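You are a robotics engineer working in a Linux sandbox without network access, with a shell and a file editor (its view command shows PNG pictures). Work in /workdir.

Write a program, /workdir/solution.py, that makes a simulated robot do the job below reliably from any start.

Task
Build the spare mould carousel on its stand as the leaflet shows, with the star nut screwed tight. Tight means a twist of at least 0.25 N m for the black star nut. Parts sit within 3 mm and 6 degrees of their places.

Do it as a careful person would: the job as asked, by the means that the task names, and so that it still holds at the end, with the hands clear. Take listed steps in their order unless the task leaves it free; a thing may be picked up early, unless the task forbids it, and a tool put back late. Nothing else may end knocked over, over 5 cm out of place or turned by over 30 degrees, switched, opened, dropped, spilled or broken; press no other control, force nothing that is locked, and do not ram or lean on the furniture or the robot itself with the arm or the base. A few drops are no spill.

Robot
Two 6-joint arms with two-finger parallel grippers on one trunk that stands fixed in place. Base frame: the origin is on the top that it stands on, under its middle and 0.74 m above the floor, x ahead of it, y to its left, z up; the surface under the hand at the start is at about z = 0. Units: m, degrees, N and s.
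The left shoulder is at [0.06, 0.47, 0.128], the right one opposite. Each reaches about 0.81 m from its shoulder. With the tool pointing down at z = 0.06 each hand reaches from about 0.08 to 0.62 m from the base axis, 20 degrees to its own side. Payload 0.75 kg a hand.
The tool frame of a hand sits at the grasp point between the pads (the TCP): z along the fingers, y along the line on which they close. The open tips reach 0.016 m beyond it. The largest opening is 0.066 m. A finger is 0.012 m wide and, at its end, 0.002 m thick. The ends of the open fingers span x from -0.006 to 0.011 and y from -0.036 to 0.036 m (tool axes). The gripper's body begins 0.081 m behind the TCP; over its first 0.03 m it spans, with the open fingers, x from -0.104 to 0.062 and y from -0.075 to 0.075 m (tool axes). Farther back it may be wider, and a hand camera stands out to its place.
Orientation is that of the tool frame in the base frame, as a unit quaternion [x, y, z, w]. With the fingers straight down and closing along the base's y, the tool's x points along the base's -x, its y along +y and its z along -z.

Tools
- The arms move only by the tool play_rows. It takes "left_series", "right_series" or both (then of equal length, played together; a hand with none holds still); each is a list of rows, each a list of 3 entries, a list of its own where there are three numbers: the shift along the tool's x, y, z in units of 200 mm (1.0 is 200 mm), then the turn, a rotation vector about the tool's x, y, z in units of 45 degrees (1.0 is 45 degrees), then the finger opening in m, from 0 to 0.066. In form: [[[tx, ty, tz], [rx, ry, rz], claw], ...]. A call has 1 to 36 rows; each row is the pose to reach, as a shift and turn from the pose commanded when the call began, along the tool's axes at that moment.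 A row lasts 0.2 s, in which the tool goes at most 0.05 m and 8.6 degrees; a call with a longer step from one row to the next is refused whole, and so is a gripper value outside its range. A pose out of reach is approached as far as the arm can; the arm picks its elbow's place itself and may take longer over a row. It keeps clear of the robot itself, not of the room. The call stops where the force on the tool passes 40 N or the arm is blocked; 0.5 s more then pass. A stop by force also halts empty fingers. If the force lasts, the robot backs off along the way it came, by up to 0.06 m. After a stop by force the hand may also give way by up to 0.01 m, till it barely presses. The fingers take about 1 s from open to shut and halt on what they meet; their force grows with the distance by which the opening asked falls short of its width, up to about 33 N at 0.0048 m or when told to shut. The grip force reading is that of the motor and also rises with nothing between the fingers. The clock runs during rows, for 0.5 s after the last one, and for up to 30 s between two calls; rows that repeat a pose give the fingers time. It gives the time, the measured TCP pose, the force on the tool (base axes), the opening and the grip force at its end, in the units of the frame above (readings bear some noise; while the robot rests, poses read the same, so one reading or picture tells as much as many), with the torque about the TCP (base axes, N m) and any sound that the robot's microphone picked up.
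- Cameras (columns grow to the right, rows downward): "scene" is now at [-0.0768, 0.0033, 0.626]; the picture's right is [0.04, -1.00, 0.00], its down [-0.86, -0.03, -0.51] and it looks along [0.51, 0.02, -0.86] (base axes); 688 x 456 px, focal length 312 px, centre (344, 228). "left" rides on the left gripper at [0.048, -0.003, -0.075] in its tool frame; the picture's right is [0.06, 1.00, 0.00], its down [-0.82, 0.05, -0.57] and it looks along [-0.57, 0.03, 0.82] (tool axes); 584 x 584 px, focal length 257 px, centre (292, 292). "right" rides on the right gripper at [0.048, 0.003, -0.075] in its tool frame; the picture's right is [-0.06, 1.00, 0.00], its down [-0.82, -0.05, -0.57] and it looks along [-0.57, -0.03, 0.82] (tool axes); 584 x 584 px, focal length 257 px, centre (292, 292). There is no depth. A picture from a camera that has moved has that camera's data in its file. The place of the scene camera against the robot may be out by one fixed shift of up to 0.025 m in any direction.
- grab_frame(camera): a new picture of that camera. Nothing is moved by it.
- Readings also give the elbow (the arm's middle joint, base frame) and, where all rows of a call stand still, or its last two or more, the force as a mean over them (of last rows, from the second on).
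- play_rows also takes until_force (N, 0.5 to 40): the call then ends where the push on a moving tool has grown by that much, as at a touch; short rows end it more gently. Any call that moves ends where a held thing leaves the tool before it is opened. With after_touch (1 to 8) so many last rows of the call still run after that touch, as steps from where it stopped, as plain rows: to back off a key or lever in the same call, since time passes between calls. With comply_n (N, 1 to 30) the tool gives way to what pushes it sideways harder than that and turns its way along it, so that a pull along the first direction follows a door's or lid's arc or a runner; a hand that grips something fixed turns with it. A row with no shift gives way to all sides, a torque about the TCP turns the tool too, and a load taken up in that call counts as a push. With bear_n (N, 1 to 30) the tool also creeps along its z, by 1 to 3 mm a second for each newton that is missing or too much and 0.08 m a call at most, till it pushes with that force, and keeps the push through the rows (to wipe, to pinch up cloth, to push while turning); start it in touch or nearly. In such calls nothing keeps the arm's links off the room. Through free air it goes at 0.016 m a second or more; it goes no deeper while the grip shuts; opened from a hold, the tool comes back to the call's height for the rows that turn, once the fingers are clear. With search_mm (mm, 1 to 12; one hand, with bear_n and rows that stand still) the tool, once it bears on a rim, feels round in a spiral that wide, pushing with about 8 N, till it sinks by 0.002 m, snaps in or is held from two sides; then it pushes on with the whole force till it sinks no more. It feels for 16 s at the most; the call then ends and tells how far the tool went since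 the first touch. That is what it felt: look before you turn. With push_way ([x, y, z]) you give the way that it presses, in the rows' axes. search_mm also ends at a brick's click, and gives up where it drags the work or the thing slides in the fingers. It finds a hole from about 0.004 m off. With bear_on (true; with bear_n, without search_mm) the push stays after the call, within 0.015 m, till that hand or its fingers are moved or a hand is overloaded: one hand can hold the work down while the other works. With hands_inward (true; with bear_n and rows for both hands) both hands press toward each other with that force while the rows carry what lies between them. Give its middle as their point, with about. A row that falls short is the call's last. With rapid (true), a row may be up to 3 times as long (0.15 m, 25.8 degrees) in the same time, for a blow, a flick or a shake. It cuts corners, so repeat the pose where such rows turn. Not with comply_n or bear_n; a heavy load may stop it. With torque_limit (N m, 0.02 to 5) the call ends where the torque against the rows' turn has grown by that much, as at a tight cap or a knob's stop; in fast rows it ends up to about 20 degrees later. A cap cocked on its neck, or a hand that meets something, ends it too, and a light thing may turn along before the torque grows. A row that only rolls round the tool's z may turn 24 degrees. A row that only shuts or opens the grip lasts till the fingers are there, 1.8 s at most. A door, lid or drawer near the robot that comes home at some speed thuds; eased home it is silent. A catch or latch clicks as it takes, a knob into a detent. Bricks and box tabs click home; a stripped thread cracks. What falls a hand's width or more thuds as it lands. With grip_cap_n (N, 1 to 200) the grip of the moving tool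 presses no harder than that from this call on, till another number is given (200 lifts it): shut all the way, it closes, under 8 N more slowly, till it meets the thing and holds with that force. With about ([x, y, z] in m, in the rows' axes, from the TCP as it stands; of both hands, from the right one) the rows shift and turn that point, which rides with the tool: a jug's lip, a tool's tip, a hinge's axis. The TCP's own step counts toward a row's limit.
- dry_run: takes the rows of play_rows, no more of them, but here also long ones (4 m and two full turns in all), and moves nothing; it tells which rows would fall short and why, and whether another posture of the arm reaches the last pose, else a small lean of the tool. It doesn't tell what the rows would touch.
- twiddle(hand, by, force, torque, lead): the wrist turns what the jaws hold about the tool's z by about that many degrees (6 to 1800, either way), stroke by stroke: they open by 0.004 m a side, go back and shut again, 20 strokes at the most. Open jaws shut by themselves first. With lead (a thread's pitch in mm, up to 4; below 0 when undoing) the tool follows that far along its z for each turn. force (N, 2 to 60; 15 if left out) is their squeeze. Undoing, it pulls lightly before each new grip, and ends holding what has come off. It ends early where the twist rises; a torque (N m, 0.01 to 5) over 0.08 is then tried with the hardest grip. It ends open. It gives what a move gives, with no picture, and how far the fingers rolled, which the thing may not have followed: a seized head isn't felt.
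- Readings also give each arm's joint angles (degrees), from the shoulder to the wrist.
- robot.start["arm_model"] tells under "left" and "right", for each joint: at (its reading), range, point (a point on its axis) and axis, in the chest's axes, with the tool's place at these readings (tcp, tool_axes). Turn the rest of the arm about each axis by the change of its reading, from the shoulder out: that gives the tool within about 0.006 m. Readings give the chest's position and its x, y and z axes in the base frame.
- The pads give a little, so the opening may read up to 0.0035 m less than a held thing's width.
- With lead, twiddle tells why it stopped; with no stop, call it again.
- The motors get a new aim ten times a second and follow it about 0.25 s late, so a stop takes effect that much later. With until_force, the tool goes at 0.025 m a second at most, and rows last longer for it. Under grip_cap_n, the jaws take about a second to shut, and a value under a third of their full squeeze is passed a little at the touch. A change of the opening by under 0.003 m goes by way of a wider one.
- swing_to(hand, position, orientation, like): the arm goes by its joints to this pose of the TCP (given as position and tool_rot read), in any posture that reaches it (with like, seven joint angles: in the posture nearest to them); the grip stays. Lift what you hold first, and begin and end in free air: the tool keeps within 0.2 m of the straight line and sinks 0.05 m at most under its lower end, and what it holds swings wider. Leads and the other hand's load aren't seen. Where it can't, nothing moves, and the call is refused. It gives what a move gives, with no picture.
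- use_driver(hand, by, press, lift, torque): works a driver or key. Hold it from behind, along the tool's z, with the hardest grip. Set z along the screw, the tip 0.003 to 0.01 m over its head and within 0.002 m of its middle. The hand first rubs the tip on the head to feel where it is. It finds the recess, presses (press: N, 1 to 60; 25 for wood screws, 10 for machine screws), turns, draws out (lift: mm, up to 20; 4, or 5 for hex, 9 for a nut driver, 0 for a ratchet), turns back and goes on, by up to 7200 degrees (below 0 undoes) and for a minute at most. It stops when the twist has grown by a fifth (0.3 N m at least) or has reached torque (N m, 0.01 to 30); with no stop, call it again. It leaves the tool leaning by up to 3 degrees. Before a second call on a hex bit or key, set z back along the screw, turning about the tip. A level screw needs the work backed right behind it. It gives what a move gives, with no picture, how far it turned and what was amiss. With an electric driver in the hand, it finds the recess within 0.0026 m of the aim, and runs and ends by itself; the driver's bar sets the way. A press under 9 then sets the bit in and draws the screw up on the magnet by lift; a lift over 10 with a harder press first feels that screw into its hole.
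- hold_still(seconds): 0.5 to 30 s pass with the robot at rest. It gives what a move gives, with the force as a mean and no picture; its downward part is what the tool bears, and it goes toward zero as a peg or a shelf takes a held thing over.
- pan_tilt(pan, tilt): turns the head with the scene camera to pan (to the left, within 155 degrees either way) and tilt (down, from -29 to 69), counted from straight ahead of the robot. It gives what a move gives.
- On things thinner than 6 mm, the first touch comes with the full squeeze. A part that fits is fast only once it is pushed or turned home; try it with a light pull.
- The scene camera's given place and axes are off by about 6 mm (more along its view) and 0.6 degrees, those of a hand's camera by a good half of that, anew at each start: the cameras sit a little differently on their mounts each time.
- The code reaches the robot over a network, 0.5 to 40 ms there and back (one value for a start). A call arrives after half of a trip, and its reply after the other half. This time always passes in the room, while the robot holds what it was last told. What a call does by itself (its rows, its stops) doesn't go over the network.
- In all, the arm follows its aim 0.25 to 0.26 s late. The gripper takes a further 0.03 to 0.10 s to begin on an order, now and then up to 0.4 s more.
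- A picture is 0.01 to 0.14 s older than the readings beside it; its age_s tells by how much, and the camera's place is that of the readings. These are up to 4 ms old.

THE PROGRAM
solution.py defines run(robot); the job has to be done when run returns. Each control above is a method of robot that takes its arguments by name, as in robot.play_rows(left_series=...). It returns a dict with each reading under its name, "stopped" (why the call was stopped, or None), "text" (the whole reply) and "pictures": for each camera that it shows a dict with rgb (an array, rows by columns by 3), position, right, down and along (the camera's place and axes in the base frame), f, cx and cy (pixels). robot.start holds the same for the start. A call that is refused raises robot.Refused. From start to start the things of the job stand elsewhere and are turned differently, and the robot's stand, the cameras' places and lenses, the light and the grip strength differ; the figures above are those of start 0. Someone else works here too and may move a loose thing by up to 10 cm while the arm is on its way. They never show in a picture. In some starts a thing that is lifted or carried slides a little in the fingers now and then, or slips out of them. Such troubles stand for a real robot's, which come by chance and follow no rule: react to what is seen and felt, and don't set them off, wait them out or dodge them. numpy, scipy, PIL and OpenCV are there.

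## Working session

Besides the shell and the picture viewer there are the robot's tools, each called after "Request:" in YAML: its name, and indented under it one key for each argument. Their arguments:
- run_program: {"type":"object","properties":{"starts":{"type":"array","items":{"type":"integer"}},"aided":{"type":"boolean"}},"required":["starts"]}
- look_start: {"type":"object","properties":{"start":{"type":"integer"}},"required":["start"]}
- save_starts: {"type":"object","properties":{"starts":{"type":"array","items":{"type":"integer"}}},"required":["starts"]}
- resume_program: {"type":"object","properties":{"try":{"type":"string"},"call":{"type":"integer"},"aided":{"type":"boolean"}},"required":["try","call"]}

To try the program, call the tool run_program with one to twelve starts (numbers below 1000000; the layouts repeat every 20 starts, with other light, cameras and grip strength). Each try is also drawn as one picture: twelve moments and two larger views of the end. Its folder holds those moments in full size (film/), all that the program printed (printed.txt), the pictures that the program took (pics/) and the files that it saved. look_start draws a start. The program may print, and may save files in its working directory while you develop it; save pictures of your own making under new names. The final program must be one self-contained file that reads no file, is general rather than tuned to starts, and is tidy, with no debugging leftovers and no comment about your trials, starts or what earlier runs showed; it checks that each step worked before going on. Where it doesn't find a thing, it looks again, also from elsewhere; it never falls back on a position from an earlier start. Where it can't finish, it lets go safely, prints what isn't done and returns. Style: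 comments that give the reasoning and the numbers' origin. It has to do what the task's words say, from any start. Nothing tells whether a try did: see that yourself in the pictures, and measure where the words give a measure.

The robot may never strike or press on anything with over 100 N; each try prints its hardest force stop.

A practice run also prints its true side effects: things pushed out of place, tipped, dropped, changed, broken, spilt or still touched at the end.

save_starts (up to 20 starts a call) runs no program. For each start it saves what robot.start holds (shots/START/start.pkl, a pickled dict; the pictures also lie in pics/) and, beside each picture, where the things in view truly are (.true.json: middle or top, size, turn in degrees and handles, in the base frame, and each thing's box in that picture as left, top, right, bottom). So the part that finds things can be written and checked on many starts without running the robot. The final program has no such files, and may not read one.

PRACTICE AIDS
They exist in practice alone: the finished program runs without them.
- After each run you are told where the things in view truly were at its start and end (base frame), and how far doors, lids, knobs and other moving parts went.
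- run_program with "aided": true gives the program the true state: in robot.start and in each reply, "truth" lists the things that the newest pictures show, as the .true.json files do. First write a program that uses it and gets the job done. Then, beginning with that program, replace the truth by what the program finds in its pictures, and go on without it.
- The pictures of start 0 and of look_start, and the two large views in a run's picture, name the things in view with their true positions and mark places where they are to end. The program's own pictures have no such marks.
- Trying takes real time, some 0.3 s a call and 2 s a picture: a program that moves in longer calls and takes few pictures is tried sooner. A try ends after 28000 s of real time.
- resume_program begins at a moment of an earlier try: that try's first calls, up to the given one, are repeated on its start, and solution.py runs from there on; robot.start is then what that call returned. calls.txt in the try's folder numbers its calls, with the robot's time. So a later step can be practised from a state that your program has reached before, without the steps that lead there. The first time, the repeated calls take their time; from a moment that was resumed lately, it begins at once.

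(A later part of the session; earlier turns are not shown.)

Request:
run_program:
  starts: [410,431,452,473,494,515,536,557,578,599]

```text
start 410: the program ran to its end; ended at 1093 s after 399 calls; force stops 0; side effects: none; picture: runs/028_start410/film.png
truly, at the start (base frame, m): brass thrust ring middle [0.554, 0.446, 0.005], turned -35.0 degrees; index plate middle [0.235, 0.2, 0.019], turned -130.0 degrees; nylon cup mould middle [0.279, -0.13, 0.024], turned -91.0 degrees; brass ejector middle [0.233, -0.398, 0.011], turned -121.0 degrees; nylon cup mould middle [0.272, -0.031, 0.024], turned 121.0 degrees; brass ejector middle [0.289, -0.233, 0.011], turned -171.0 degrees; nylon cup mould middle [0.123, -0.158, 0.024], turned -51.0 degrees; brass ejector middle [0.427, -0.098, 0.011], turned -60.0 degrees; nylon cup mould middle [0.165, -0.007, 0.024], turned 91.0 degrees; brass ejector middle [0.403, -0.372, 0.011], turned 69.0 degrees; nylon cup mould middle [0.442, 0.022, 0.024], turned 161.0 degrees; brass ejector middle [0.486, -0.346, 0.011], turned 44.0 degrees; blue clamp bell middle [0.414, -0.2, 0.025], turned -177.0 degrees; black star nut middle [0.433, 0.282, 0.01], turned 95.0 degrees; guide pillar middle [0.42, 0.455, 0.066], turned -90.0 degrees; guide pillar middle [0.42, 0.505, 0.066], turned -90.0 degrees
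truly, at the end (base frame, m): index plate middle [0.32, 0.05, 0.078], turned -162.0 degrees; nylon cup mould middle [0.267, 0.011, 0.084], turned -90.0 degrees; brass ejector middle [0.341, -0.013, 0.057], turned -178.0 degrees; nylon cup mould middle [0.341, -0.012, 0.084], turned 144.0 degrees; brass ejector middle [0.267, 0.011, 0.057], turned -118.0 degrees; nylon cup mould middle [0.386, 0.051, 0.084], turned -110.0 degrees; brass ejector middle [0.341, 0.114, 0.057], turned 125.0 degrees; nylon cup mould middle [0.267, 0.088, 0.083], turned 97.0 degrees; brass ejector middle [0.386, 0.05, 0.057], turned -134.0 degrees; nylon cup mould middle [0.34, 0.113, 0.084], turned 154.0 degrees; brass ejector middle [0.266, 0.088, 0.057], turned 139.0 degrees; blue clamp bell middle [0.32, 0.051, 0.098], turned 152.0 degrees; black star nut middle [0.32, 0.05, 0.133], turned -132.0 degrees; guide pillar middle [0.42, 0.455, 0.066], turned -90.0 degrees; guide pillar middle [0.42, 0.505, 0.066], turned -90.0 degrees; brass guide bush middle [0.337, 0.47, 0.013], turned -90.0 degrees
Trying again: the cup mould is not where it was.
The carousel is built and its nut is tight.

start 431: the program ran to its end; ended at 1191 s after 444 calls; force stops 0; side effects: none; picture: runs/028_start431/film.png
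truly, at the start (base frame, m): brass thrust ring middle [0.499, 0.435, 0.005], turned -94.0 degrees; index plate middle [0.183, 0.172, 0.019], turned 98.0 degrees; nylon cup mould middle [0.315, -0.163, 0.024], turned -165.0 degrees; brass ejector middle [0.41, -0.234, 0.011], turned 117.0 degrees; nylon cup mould middle [0.019, -0.264, 0.024], turned -100.0 degrees; brass ejector middle [0.577, -0.338, 0.011], turned 178.0 degrees; nylon cup mould middle [0.409, -0.036, 0.024], turned 100.0 degrees; brass ejector middle [0.155, -0.002, 0.011], turned -76.0 degrees; nylon cup mould middle [0.159, -0.238, 0.024], turned -32.0 degrees; brass ejector middle [0.303, -0.279, 0.029], turned -171.0 degrees; nylon cup mould middle [0.427, 0.054, 0.024], turned -97.0 degrees; brass ejector middle [0.595, -0.195, 0.011], turned 10.0 degrees; blue clamp bell middle [0.243, -0.414, 0.025], turned -87.0 degrees; black star nut middle [0.347, 0.252, 0.01], turned 83.0 degrees; carousel leaflet middle [0.59, 0.102, 0.133], turned -89.0 degrees
truly, at the end (base frame, m): index plate middle [0.32, 0.05, 0.078], turned 126.0 degrees; nylon cup mould middle [0.267, 0.011, 0.084], turned 180.0 degrees; brass ejector middle [0.386, 0.049, 0.057], turned 179.0 degrees; nylon cup mould middle [0.386, 0.049, 0.084], turned 151.0 degrees; brass ejector middle [0.341, -0.013, 0.057], turned -117.0 degrees; nylon cup mould middle [0.341, -0.013, 0.084], turned 94.0 degrees; brass ejector middle [0.268, 0.089, 0.057], turned 173.0 degrees; nylon cup mould middle [0.267, 0.089, 0.084], turned 31.0 degrees; brass ejector middle [0.266, 0.011, 0.057], turned -45.0 degrees; nylon cup mould middle [0.341, 0.112, 0.084], turned -101.0 degrees; brass ejector middle [0.341, 0.112, 0.057], turned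 148.0 degrees; blue clamp bell middle [0.32, 0.05, 0.098], turned -105.0 degrees; black star nut middle [0.32, 0.05, 0.133], turned 153.0 degrees; guide pillar middle [0.42, 0.455, 0.066], turned -90.0 degrees; guide pillar middle [0.42, 0.505, 0.066], turned -90.0 degrees; brass guide bush middle [0.337, 0.47, 0.013], turned -90.0 degrees
Trying again: the cup mould is not where it was.
The carousel is built and its nut is tight.

start 452: the program ran to its end; ended at 1070 s after 398 calls; force stops 0; side effects: none; picture: runs/028_start452/film.png
truly, at the start (base frame, m): brass thrust ring middle [0.469, 0.386, 0.005], turned 83.0 degrees; index plate middle [0.211, 0.184, 0.019], turned -6.0 degrees; nylon cup mould middle [0.289, -0.175, 0.024], turned -111.0 degrees; brass ejector middle [0.272, -0.344, 0.011], turned -73.0 degrees; nylon cup mould middle [0.127, 0.013, 0.024], turned 161.0 degrees; brass ejector middle [0.149, -0.137, 0.011], turned 23.0 degrees; nylon cup mould middle [0.256, -0.06, 0.024], turned -102.0 degrees; brass ejector middle [0.135, -0.328, 0.011], turned -31.0 degrees; nylon cup mould middle [0.379, -0.369, 0.024], turned 42.0 degrees; brass ejector middle [0.063, -0.246, 0.011], turned 86.0 degrees; nylon cup mould middle [0.371, -0.05, 0.024], turned 53.0 degrees; brass ejector middle [0.457, -0.182, 0.011], turned 32.0 degrees; blue clamp bell middle [0.511, -0.37, 0.025], turned 9.0 degrees; black star nut middle [0.423, 0.167, 0.01], turned 34.0 degrees; guide pillar middle [0.42, 0.455, 0.066], turned -90.0 degrees; guide pillar middle [0.42, 0.505, 0.066], turned -90.0 degrees
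truly, at the end (base frame, m): index plate middle [0.32, 0.05, 0.078], turned -19.0 degrees; nylon cup mould middle [0.386, 0.049, 0.084], turned -168.0 degrees; brass ejector middle [0.386, 0.049, 0.057], turned -157.0 degrees; nylon cup mould middle [0.267, 0.089, 0.083], turned -170.0 degrees; brass ejector middle [0.267, 0.089, 0.057], turned 104.0 degrees; nylon cup mould middle [0.34, -0.014, 0.084], turned -82.0 degrees; brass ejector middle [0.34, -0.014, 0.057], turned 70.0 degrees; nylon cup mould middle [0.341, 0.112, 0.084], turned 178.0 degrees; brass ejector middle [0.266, 0.012, 0.057], turned 117.0 degrees; nylon cup mould middle [0.266, 0.012, 0.084], turned 50.0 degrees; brass ejector middle [0.341, 0.113, 0.057], turned 145.0 degrees; blue clamp bell middle [0.32, 0.05, 0.098], turned 90.0 degrees; black star nut middle [0.32, 0.05, 0.133], turned -128.0 degrees; guide pillar middle [0.42, 0.455, 0.066], turned -90.0 degrees; guide pillar middle [0.42, 0.505, 0.066], turned -90.0 degrees; brass guide bush middle [0.337, 0.47, 0.013], turned -90.0 degrees
The carousel is built and its nut is tight.

start 473: the program ran to its end; ended at 1065 s after 400 calls; force stops 0; side effects: none; picture: runs/028_start473/film.png
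truly, at the start (base frame, m): brass thrust ring middle [0.517, 0.266, 0.005], turned 28.0 degrees; index plate middle [0.235, 0.201, 0.019], turned -45.0 degrees; nylon cup mould middle [0.153, -0.171, 0.024], turned 97.0 degrees; brass ejector middle [0.382, -0.031, 0.011], turned -19.0 degrees; nylon cup mould middle [0.271, -0.144, 0.024], turned -90.0 degrees; brass ejector middle [0.587, -0.32, 0.011], turned 124.0 degrees; nylon cup mould middle [0.175, -0.006, 0.024], turned 50.0 degrees; brass ejector middle [0.535, -0.416, 0.011], turned 174.0 degrees; nylon cup mould middle [0.453, -0.134, 0.024], turned 10.0 degrees; brass ejector middle [0.173, -0.301, 0.011], turned 76.0 degrees; nylon cup mould middle [0.304, -0.238, 0.024], turned 163.0 degrees; brass ejector middle [0.296, -0.436, 0.011], turned -47.0 degrees; blue clamp bell middle [0.445, -0.276, 0.025], turned -90.0 degrees; black star nut middle [0.452, 0.08, 0.01], turned 33.0 degrees; carousel leaflet middle [0.614, 0.0, 0.133], turned -90.0 degrees; guide pillar middle [0.42, 0.405, 0.066], turned -90.0 degrees
truly, at the end (base frame, m): index plate middle [0.32, 0.0, 0.078], turned -18.0 degrees; nylon cup mould middle [0.341, 0.062, 0.084], turned 79.0 degrees; brass ejector middle [0.267, 0.038, 0.057], turned 85.0 degrees; nylon cup mould middle [0.267, -0.039, 0.084], turned -105.0 degrees; brass ejector middle [0.341, 0.063, 0.057], turned -90.0 degrees; nylon cup mould middle [0.267, 0.038, 0.084], turned 49.0 degrees; brass ejector middle [0.34, -0.064, 0.057], turned -161.0 degrees; nylon cup mould middle [0.34, -0.063, 0.083], turned 23.0 degrees; brass ejector middle [0.387, 0.0, 0.057], turned -117.0 degrees; nylon cup mould middle [0.386, 0.0, 0.084], turned 148.0 degrees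; brass ejector middle [0.267, -0.039, 0.057], turned 74.0 degrees; blue clamp bell middle [0.32, 0.0, 0.098], turned -80.0 degrees; black star nut middle [0.32, 0.0, 0.133], turned -140.0 degrees; guide pillar middle [0.42, 0.405, 0.066], turned -90.0 degrees; guide pillar middle [0.42, 0.455, 0.066], turned -90.0 degrees; blue die spring middle [0.337, 0.49, 0.025], turned -90.0 degrees
The carousel is built and its nut is tight.

start 494: the program ran to its end; ended at 1254 s after 466 calls; force stops 0; side effects: none; picture: runs/028_start494/film.png
truly, at the start (base frame, m): brass thrust ring middle [0.485, 0.36, 0.005], turned -162.0 degrees; index plate middle [0.164, 0.24, 0.019], turned 104.0 degrees; nylon cup mould middle [0.407, 0.099, 0.024], turned -105.0 degrees; brass ejector middle [0.105, -0.329, 0.011], turned -167.0 degrees; nylon cup mould middle [0.241, -0.138, 0.024], turned 101.0 degrees; brass ejector middle [0.616, -0.236, 0.011], turned -58.0 degrees; nylon cup mould middle [0.355, -0.372, 0.024], turned 34.0 degrees; brass ejector middle [0.346, -0.122, 0.011], turned 55.0 degrees; nylon cup mould middle [0.25, -0.417, 0.024], turned 103.0 degrees; brass ejector middle [0.404, -0.033, 0.011], turned 46.0 degrees; nylon cup mould middle [0.054, -0.114, 0.024], turned -109.0 degrees; brass ejector middle [0.334, -0.032, 0.016], turned 5.0 degrees; blue clamp bell middle [0.166, -0.01, 0.025], turned 89.0 degrees; black star nut middle [0.447, 0.2, 0.01], turned 100.0 degrees; carousel leaflet middle [0.614, 0.05, 0.133], turned -90.0 degrees
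truly, at the end (base frame, m): index plate middle [0.32, 0.05, 0.078], turned 126.0 degrees; nylon cup mould middle [0.341, 0.113, 0.083], turned -102.0 degrees; brass ejector middle [0.341, 0.113, 0.057], turned 146.0 degrees; nylon cup mould middle [0.387, 0.05, 0.084], turned -66.0 degrees; brass ejector middle [0.34, -0.013, 0.057], turned 67.0 degrees; nylon cup mould middle [0.267, 0.089, 0.084], turned 161.0 degrees; brass ejector middle [0.266, 0.089, 0.057], turned 109.0 degrees; nylon cup mould middle [0.34, -0.013, 0.084], turned -169.0 degrees; brass ejector middle [0.387, 0.05, 0.057], turned 138.0 degrees; nylon cup mould middle [0.267, 0.012, 0.084], turned -124.0 degrees; brass ejector middle [0.266, 0.012, 0.057], turned -146.0 degrees; blue clamp bell middle [0.32, 0.05, 0.098], turned 71.0 degrees; black star nut middle [0.32, 0.05, 0.133], turned -139.0 degrees; guide pillar middle [0.42, 0.455, 0.066], turned -90.0 degrees; guide pillar middle [0.42, 0.505, 0.066], turned -90.0 degrees; brass guide bush middle [0.337, 0.47, 0.013], turned -90.0 degrees
Trying again: the cup mould has slipped out of the fingers.
Trying again: the cup mould is not where it was.
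The carousel is built and its nut is tight.

start 515: the program ran to its end; ended at 1019 s after 389 calls; force stops 0; side effects: none; picture: runs/028_start515/film.png
truly, at the start (base frame, m): brass thrust ring middle [0.445, 0.138, 0.005], turned -137.0 degrees; index plate middle [0.233, 0.183, 0.019], turned 108.0 degrees; nylon cup mould middle [0.208, -0.477, 0.024], turned 153.0 degrees; brass ejector middle [0.121, -0.33, 0.011], turned 134.0 degrees; nylon cup mould middle [0.032, -0.2, 0.024], turned 7.0 degrees; brass ejector middle [0.243, -0.028, 0.016], turned 172.0 degrees; nylon cup mould middle [0.357, -0.151, 0.024], turned 91.0 degrees; brass ejector middle [0.487, -0.277, 0.011], turned 158.0 degrees; nylon cup mould middle [0.617, -0.303, 0.024], turned 23.0 degrees; brass ejector middle [0.444, -0.079, 0.011], turned -14.0 degrees; nylon cup mould middle [0.162, -0.058, 0.024], turned 44.0 degrees; brass ejector middle [0.348, -0.434, 0.011], turned 92.0 degrees; blue clamp bell middle [0.39, -0.268, 0.025], turned 105.0 degrees; black star nut middle [0.446, 0.297, 0.01], turned 15.0 degrees; guide pillar middle [0.42, 0.455, 0.066], turned -90.0 degrees; guide pillar middle [0.42, 0.405, 0.066], turned -90.0 degrees
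truly, at the end (base frame, m): index plate middle [0.32, 0.0, 0.078], turned 127.0 degrees; nylon cup mould middle [0.34, 0.063, 0.084], turned 1.0 degrees; brass ejector middle [0.339, 0.063, 0.057], turned 129.0 degrees; nylon cup mould middle [0.267, -0.039, 0.083], turned -31.0 degrees; brass ejector middle [0.386, 0.001, 0.057], turned -96.0 degrees; nylon cup mould middle [0.341, -0.063, 0.084], turned 98.0 degrees; brass ejector middle [0.266, 0.038, 0.057], turned 107.0 degrees; nylon cup mould middle [0.386, 0.001, 0.084], turned 26.0 degrees; brass ejector middle [0.267, -0.039, 0.057], turned 64.0 degrees; nylon cup mould middle [0.266, 0.038, 0.083], turned 49.0 degrees; brass ejector middle [0.341, -0.063, 0.057], turned -125.0 degrees; blue clamp bell middle [0.32, 0.0, 0.098], turned 117.0 degrees; black star nut middle [0.32, 0.0, 0.133], turned 104.0 degrees; guide pillar middle [0.42, 0.405, 0.066], turned -90.0 degrees; guide pillar middle [0.42, 0.455, 0.066], turned -90.0 degrees; blue die spring middle [0.337, 0.49, 0.025], turned -90.0 degrees
The carousel is built and its nut is tight.

start 536: the program ran to its end; ended at 999 s after 369 calls; force stops 0; side effects: none; picture: runs/028_start536/film.png
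truly, at the start (base frame, m): brass thrust ring middle [0.584, 0.381, 0.005], turned 72.0 degrees; index plate middle [0.283, 0.247, 0.019], turned -54.0 degrees; nylon cup mould middle [0.249, -0.122, 0.024], turned -104.0 degrees; brass ejector middle [0.391, -0.201, 0.011], turned -153.0 degrees; nylon cup mould middle [0.135, -0.15, 0.024], turned -139.0 degrees; brass ejector middle [0.375, -0.105, 0.011], turned -44.0 degrees; nylon cup mould middle [0.552, -0.257, 0.024], turned 33.0 degrees; brass ejector middle [0.433, 0.066, 0.011], turned 33.0 degrees; nylon cup mould middle [0.177, 0.02, 0.024], turned -55.0 degrees; brass ejector middle [0.095, -0.286, 0.011], turned -155.0 degrees; nylon cup mould middle [0.463, -0.051, 0.024], turned 173.0 degrees; brass ejector middle [0.477, -0.154, 0.011], turned 13.0 degrees; blue clamp bell middle [0.362, -0.377, 0.025], turned 178.0 degrees; black star nut middle [0.48, 0.206, 0.01], turned -89.0 degrees; guide pillar middle [0.42, 0.455, 0.066], turned -90.0 degrees; guide pillar middle [0.42, 0.505, 0.066], turned -90.0 degrees
truly, at the end (base frame, m): index plate middle [0.32, 0.05, 0.078], turned -90.0 degrees; nylon cup mould middle [0.386, 0.051, 0.083], turned -31.0 degrees; brass ejector middle [0.266, 0.011, 0.057], turned -134.0 degrees; nylon cup mould middle [0.34, 0.113, 0.084], turned -151.0 degrees; brass ejector middle [0.266, 0.089, 0.057], turned 154.0 degrees; nylon cup mould middle [0.341, -0.012, 0.084], turned 69.0 degrees; brass ejector middle [0.341, -0.012, 0.057], turned 57.0 degrees; nylon cup mould middle [0.266, 0.089, 0.084], turned -52.0 degrees; brass ejector middle [0.386, 0.05, 0.057], turned -172.0 degrees; nylon cup mould middle [0.266, 0.012, 0.084], turned 156.0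 degrees; brass ejector middle [0.34, 0.113, 0.057], turned 152.0 degrees; blue clamp bell middle [0.32, 0.05, 0.098], turned -37.0 degrees; black star nut middle [0.32, 0.05, 0.133], turned -11.0 degrees; guide pillar middle [0.42, 0.455, 0.066], turned -90.0 degrees; guide pillar middle [0.42, 0.505, 0.066], turned -90.0 degrees; brass guide bush middle [0.337, 0.47, 0.013], turned -90.0 degrees
Trying again: the star nut is not where it was.
The carousel is built and its nut is tight.

start 557: the program ran to its end; ended at 1009 s after 373 calls; force stops 0; side effects: none; picture: runs/028_start557/film.png
truly, at the start (base frame, m): brass thrust ring middle [0.373, 0.163, 0.005], turned -133.0 degrees; index plate middle [0.177, 0.264, 0.019], turned 34.0 degrees; nylon cup mould middle [0.105, -0.023, 0.024], turned -28.0 degrees; brass ejector middle [0.419, -0.366, 0.011], turned 8.0 degrees; nylon cup mould middle [0.159, -0.198, 0.024], turned -177.0 degrees; brass ejector middle [0.363, -0.205, 0.011], turned 63.0 degrees; nylon cup mould middle [0.405, -0.021, 0.024], turned -26.0 degrees; brass ejector middle [0.239, -0.249, 0.011], turned 112.0 degrees; nylon cup mould middle [0.21, -0.407, 0.024], turned -174.0 degrees; brass ejector middle [0.29, -0.062, 0.011], turned -91.0 degrees; nylon cup mould middle [0.466, -0.121, 0.024], turned -93.0 degrees; brass ejector middle [0.591, -0.305, 0.011], turned -55.0 degrees; blue clamp bell middle [0.536, -0.222, 0.025], turned -178.0 degrees; black star nut middle [0.454, 0.105, 0.01], turned -76.0 degrees; carousel leaflet middle [0.614, 0.05, 0.133], turned -90.0 degrees
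truly, at the end (base frame, m): index plate middle [0.32, 0.05, 0.078], turned 54.0 degrees; nylon cup mould middle [0.386, 0.05, 0.084], turned 7.0 degrees; brass ejector middle [0.265, 0.012, 0.057], turned 75.0 degrees; nylon cup mould middle [0.341, 0.113, 0.084], turned -144.0 degrees; brass ejector middle [0.267, 0.09, 0.057], turned -165.0 degrees; nylon cup mould middle [0.266, 0.012, 0.083], turned -35.0 degrees; brass ejector middle [0.387, 0.05, 0.057], turned 167.0 degrees; nylon cup mould middle [0.267, 0.09, 0.084], turned -6.0 degrees; brass ejector middle [0.341, 0.113, 0.057], turned 120.0 degrees; nylon cup mould middle [0.34, -0.013, 0.083], turned -76.0 degrees; brass ejector middle [0.34, -0.014, 0.057], turned 86.0 degrees; blue clamp bell middle [0.32, 0.05, 0.098], turned -141.0 degrees; black star nut middle [0.32, 0.05, 0.133], turned 95.0 degrees; guide pillar middle [0.42, 0.455, 0.066], turned -90.0 degrees; guide pillar middle [0.42, 0.505, 0.066], turned -90.0 degrees; brass guide bush middle [0.337, 0.47, 0.013], turned -90.0 degrees
The carousel is built and its nut is tight.

start 578: the program ran to its end; ended at 1063 s after 413 calls; force stops 0; side effects: none; picture: runs/028_start578/film.png
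truly, at the start (base frame, m): brass thrust ring middle [0.457, 0.323, 0.005], turned -101.0 degrees; index plate middle [0.244, 0.158, 0.019], turned 26.0 degrees; nylon cup mould middle [0.245, -0.175, 0.024], turned -90.0 degrees; brass ejector middle [0.298, -0.251, 0.011], turned 73.0 degrees; nylon cup mould middle [0.134, -0.092, 0.024], turned 115.0 degrees; brass ejector middle [0.032, -0.226, 0.011], turned -102.0 degrees; nylon cup mould middle [0.208, -0.458, 0.024], turned 92.0 degrees; brass ejector middle [0.324, -0.438, 0.011], turned -159.0 degrees; nylon cup mould middle [0.344, -0.146, 0.024], turned 50.0 degrees; brass ejector middle [0.118, -0.347, 0.011], turned -127.0 degrees; nylon cup mould middle [0.438, 0.012, 0.024], turned -168.0 degrees; brass ejector middle [0.469, -0.432, 0.011], turned -146.0 degrees; blue clamp bell middle [0.617, -0.316, 0.025], turned 137.0 degrees; black star nut middle [0.422, 0.186, 0.01], turned -174.0 degrees; guide pillar middle [0.42, 0.455, 0.066], turned -90.0 degrees; guide pillar middle [0.42, 0.405, 0.066], turned -90.0 degrees
truly, at the end (base frame, m): index plate middle [0.32, 0.0, 0.078], turned 54.0 degrees; nylon cup mould middle [0.267, -0.038, 0.084], turned -103.0 degrees; brass ejector middle [0.342, 0.063, 0.057], turned 121.0 degrees; nylon cup mould middle [0.341, 0.063, 0.084], turned 144.0 degrees; brass ejector middle [0.267, 0.04, 0.057], turned 107.0 degrees; nylon cup mould middle [0.386, 0.0, 0.084], turned 7.0 degrees; brass ejector middle [0.339, -0.063, 0.057], turned -100.0 degrees; nylon cup mould middle [0.34, -0.063, 0.084], turned 50.0 degrees; brass ejector middle [0.386, 0.0, 0.057], turned 149.0 degrees; nylon cup mould middle [0.267, 0.04, 0.083], turned -171.0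 degrees; brass ejector middle [0.267, -0.038, 0.057], turned -126.0 degrees; blue clamp bell middle [0.32, 0.0, 0.098], turned 136.0 degrees; black star nut middle [0.32, 0.0, 0.133], turned -87.0 degrees; guide pillar middle [0.42, 0.405, 0.066], turned -90.0 degrees; guide pillar middle [0.42, 0.455, 0.066], turned -90.0 degrees; blue die spring middle [0.337, 0.49, 0.025], turned -90.0 degrees
The carousel is built and its nut is tight.

start 599: the program ran to its end; ended at 1063 s after 399 calls; force stops 0; side effects: none; picture: runs/028_start599/film.png
truly, at the start (base frame, m): brass thrust ring middle [0.555, 0.382, 0.005], turned -134.0 degrees; index plate middle [0.177, 0.225, 0.019], turned 161.0 degrees; nylon cup mould middle [0.463, -0.154, 0.024], turned 95.0 degrees; brass ejector middle [0.324, -0.198, 0.011], turned -88.0 degrees; nylon cup mould middle [0.227, -0.158, 0.024], turned -97.0 degrees; brass ejector middle [0.3, -0.347, 0.011], turned 91.0 degrees; nylon cup mould middle [0.374, -0.052, 0.024], turned -18.0 degrees; brass ejector middle [0.144, -0.204, 0.011], turned -26.0 degrees; nylon cup mould middle [0.435, 0.142, 0.024], turned 160.0 degrees; brass ejector middle [0.445, -0.397, 0.011], turned -170.0 degrees; nylon cup mould middle [0.216, -0.022, 0.024], turned 118.0 degrees; brass ejector middle [0.194, -0.397, 0.011], turned 77.0 degrees; blue clamp bell middle [0.559, -0.232, 0.025], turned -82.0 degrees; black star nut middle [0.437, 0.309, 0.01], turned -64.0 degrees; carousel leaflet middle [0.614, 0.05, 0.133], turned -90.0 degrees
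truly, at the end (base frame, m): index plate middle [0.32, 0.05, 0.078], turned -162.0 degrees; nylon cup mould middle [0.34, -0.012, 0.084], turned 116.0 degrees; brass ejector middle [0.34, 0.113, 0.057], turned 171.0 degrees; nylon cup mould middle [0.386, 0.05, 0.083], turned -172.0 degrees; brass ejector middle [0.267, 0.089, 0.057], turned -173.0 degrees; nylon cup mould middle [0.266, 0.012, 0.084], turned -37.0 degrees; brass ejector middle [0.34, -0.012, 0.057], turned -153.0 degrees; nylon cup mould middle [0.34, 0.113, 0.084], turned 161.0 degrees; brass ejector middle [0.386, 0.049, 0.057], turned 175.0 degrees; nylon cup mould middle [0.267, 0.089, 0.084], turned 127.0 degrees; brass ejector middle [0.265, 0.011, 0.057], turned 93.0 degrees; blue clamp bell middle [0.32, 0.05, 0.098], turned -33.0 degrees; black star nut middle [0.32, 0.05, 0.133], turned -9.0 degrees; guide pillar middle [0.42, 0.455, 0.066], turned -90.0 degrees; guide pillar middle [0.42, 0.505, 0.066], turned -90.0 degrees; brass guide bush middle [0.337, 0.47, 0.013], turned -90.0 degrees
The carousel is built and its nut is tight.
```

```bash
cd /workdir && md5sum solution.py dev/final_a.py runs/025_start200/solution.py runs/028_start599/solution.py && for d in runs/025_* runs/028_*; do echo "$d: $(tr '\n' ' ' < $d/printed.txt)"; done; echo; cat runs/025_*/printed.txt runs/028_*/printed.txt | sort | uniq -c; echo "tries with slips: $(grep -l slipped runs/025_*/printed.txt runs/028_*/printed.txt | wc -l)"; ls runs/028_start494/film; ls runs/028_start494/pics | grep png | tail -3
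```

```text
2e7376477086553d4791af4f86638df0  solution.py
2e7376477086553d4791af4f86638df0  dev/final_a.py
2e7376477086553d4791af4f86638df0  runs/025_start200/solution.py
2e7376477086553d4791af4f86638df0  runs/028_start599/solution.py
runs/025_start200: Trying again: the cup mould has slipped out of the fingers. Trying again: the ejector has slipped out of the fingers. The carousel is built and its nut is tight. 
runs/025_start221: Trying again: the ejector has slipped out of the fingers. Trying again: the cup mould has slipped out of the fingers. Trying again: the ejector has slipped out of the fingers. The carousel is built and its nut is tight. 
runs/025_start242: Trying again: the thrust ring does not go in. The carousel is built and its nut is tight. 
runs/025_start263: The carousel is built and its nut is tight. 
runs/025_start284: Trying again: the clamp bell is not where it was. Trying again: the ejector has slipped out of the fingers. The carousel is built and its nut is tight. 
runs/025_start305: Trying again: the star nut is not where it was. The carousel is built and its nut is tight. 
runs/025_start326: Trying again: the ejector does not go in. The carousel is built and its nut is tight. 
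runs/025_start347: The carousel is built and its nut is tight. 
runs/025_start368: Trying again: the ejector is not where it was. The carousel is built and its nut is tight. 
runs/025_start389: The carousel is built and its nut is tight. 
runs/028_start410: Trying again: the cup mould is not where it was. The carousel is built and its nut is tight. 
runs/028_start431: Trying again: the cup mould is not where it was. The carousel is built and its nut is tight. 
runs/028_start452: The carousel is built and its nut is tight. 
runs/028_start473: The carousel is built and its nut is tight. 
runs/028_start494: Trying again: the cup mould has slipped out of the fingers. Trying again: the cup mould is not where it was. The carousel is built and its nut is tight. 
runs/028_start515: The carousel is built and its nut is tight. 
runs/028_start536: Trying again: the star nut is not where it was. The carousel is built and its nut is tight. 
runs/028_start557: The carousel is built and its nut is tight. 
runs/028_start578: The carousel is built and its nut is tight. 
runs/028_start599: The carousel is built and its nut is tight. 

     20 The carousel is built and its nut is tight.
      1 Trying again: the clamp bell is not where it was.
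      3 Trying again: the cup mould has slipped out of the fingers.
      3 Trying again: the cup mould is not where it was.
      1 Trying again: the ejector does not go in.
      4 Trying again: the ejector has slipped out of the fingers.
      1 Trying again: the ejector is not where it was.
      2 Trying again: the star nut is not where it was.
      1 Trying again: the thrust ring does not go in.
tries with slips: 4
00_0s.png
01_39s.png
02_90s.png
03_126s.png
04_204s.png
05_294s.png
06_415s.png
07_576s.png
08_803s.png
09_949s.png
10_1114s.png
11_1254s.png
471_left.png
476_left.png
516_left.png
```

View /workdir/runs/028_start494/film.png

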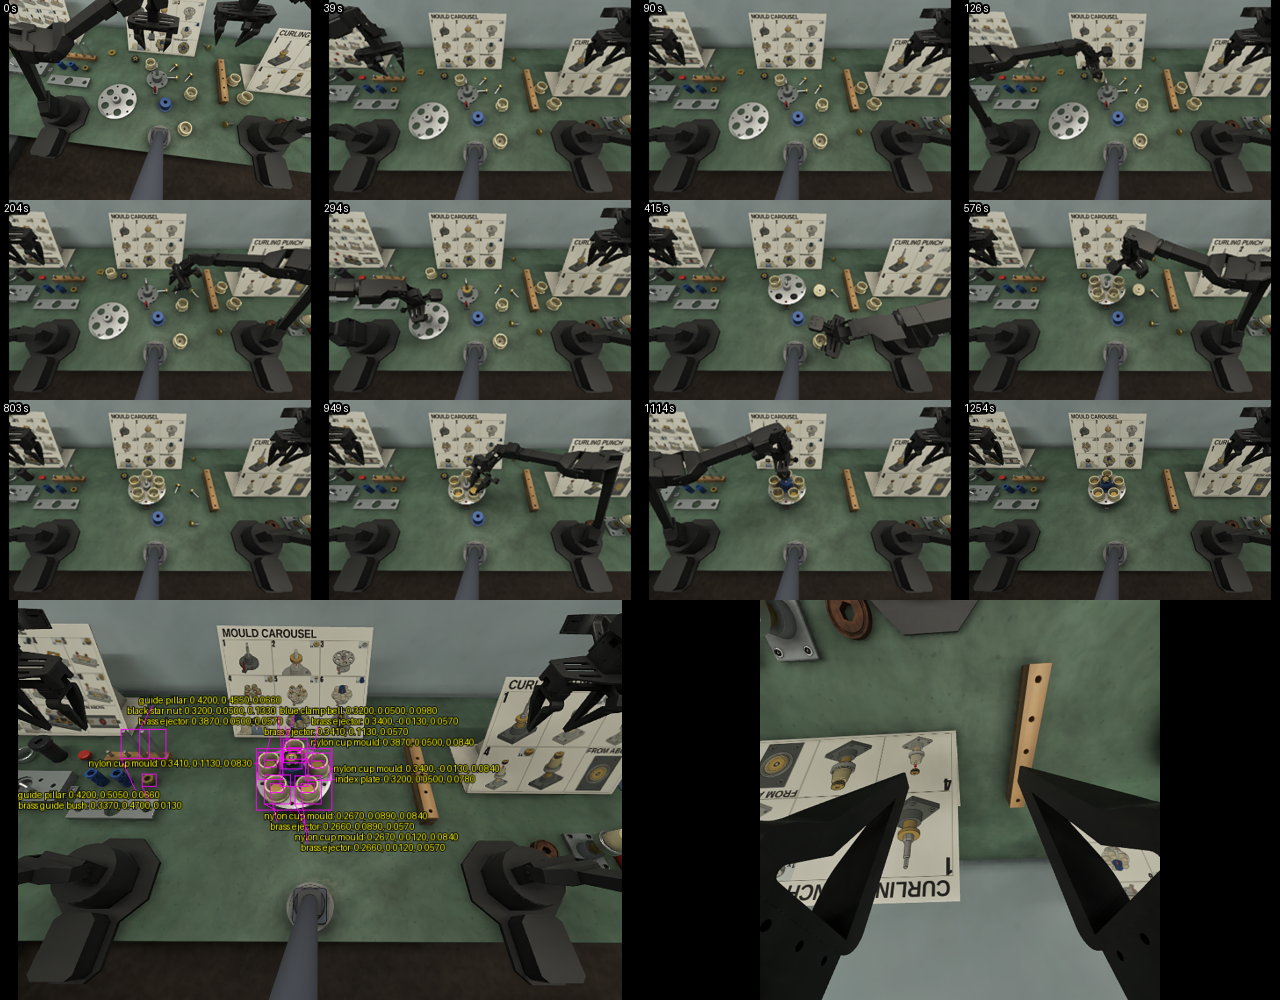

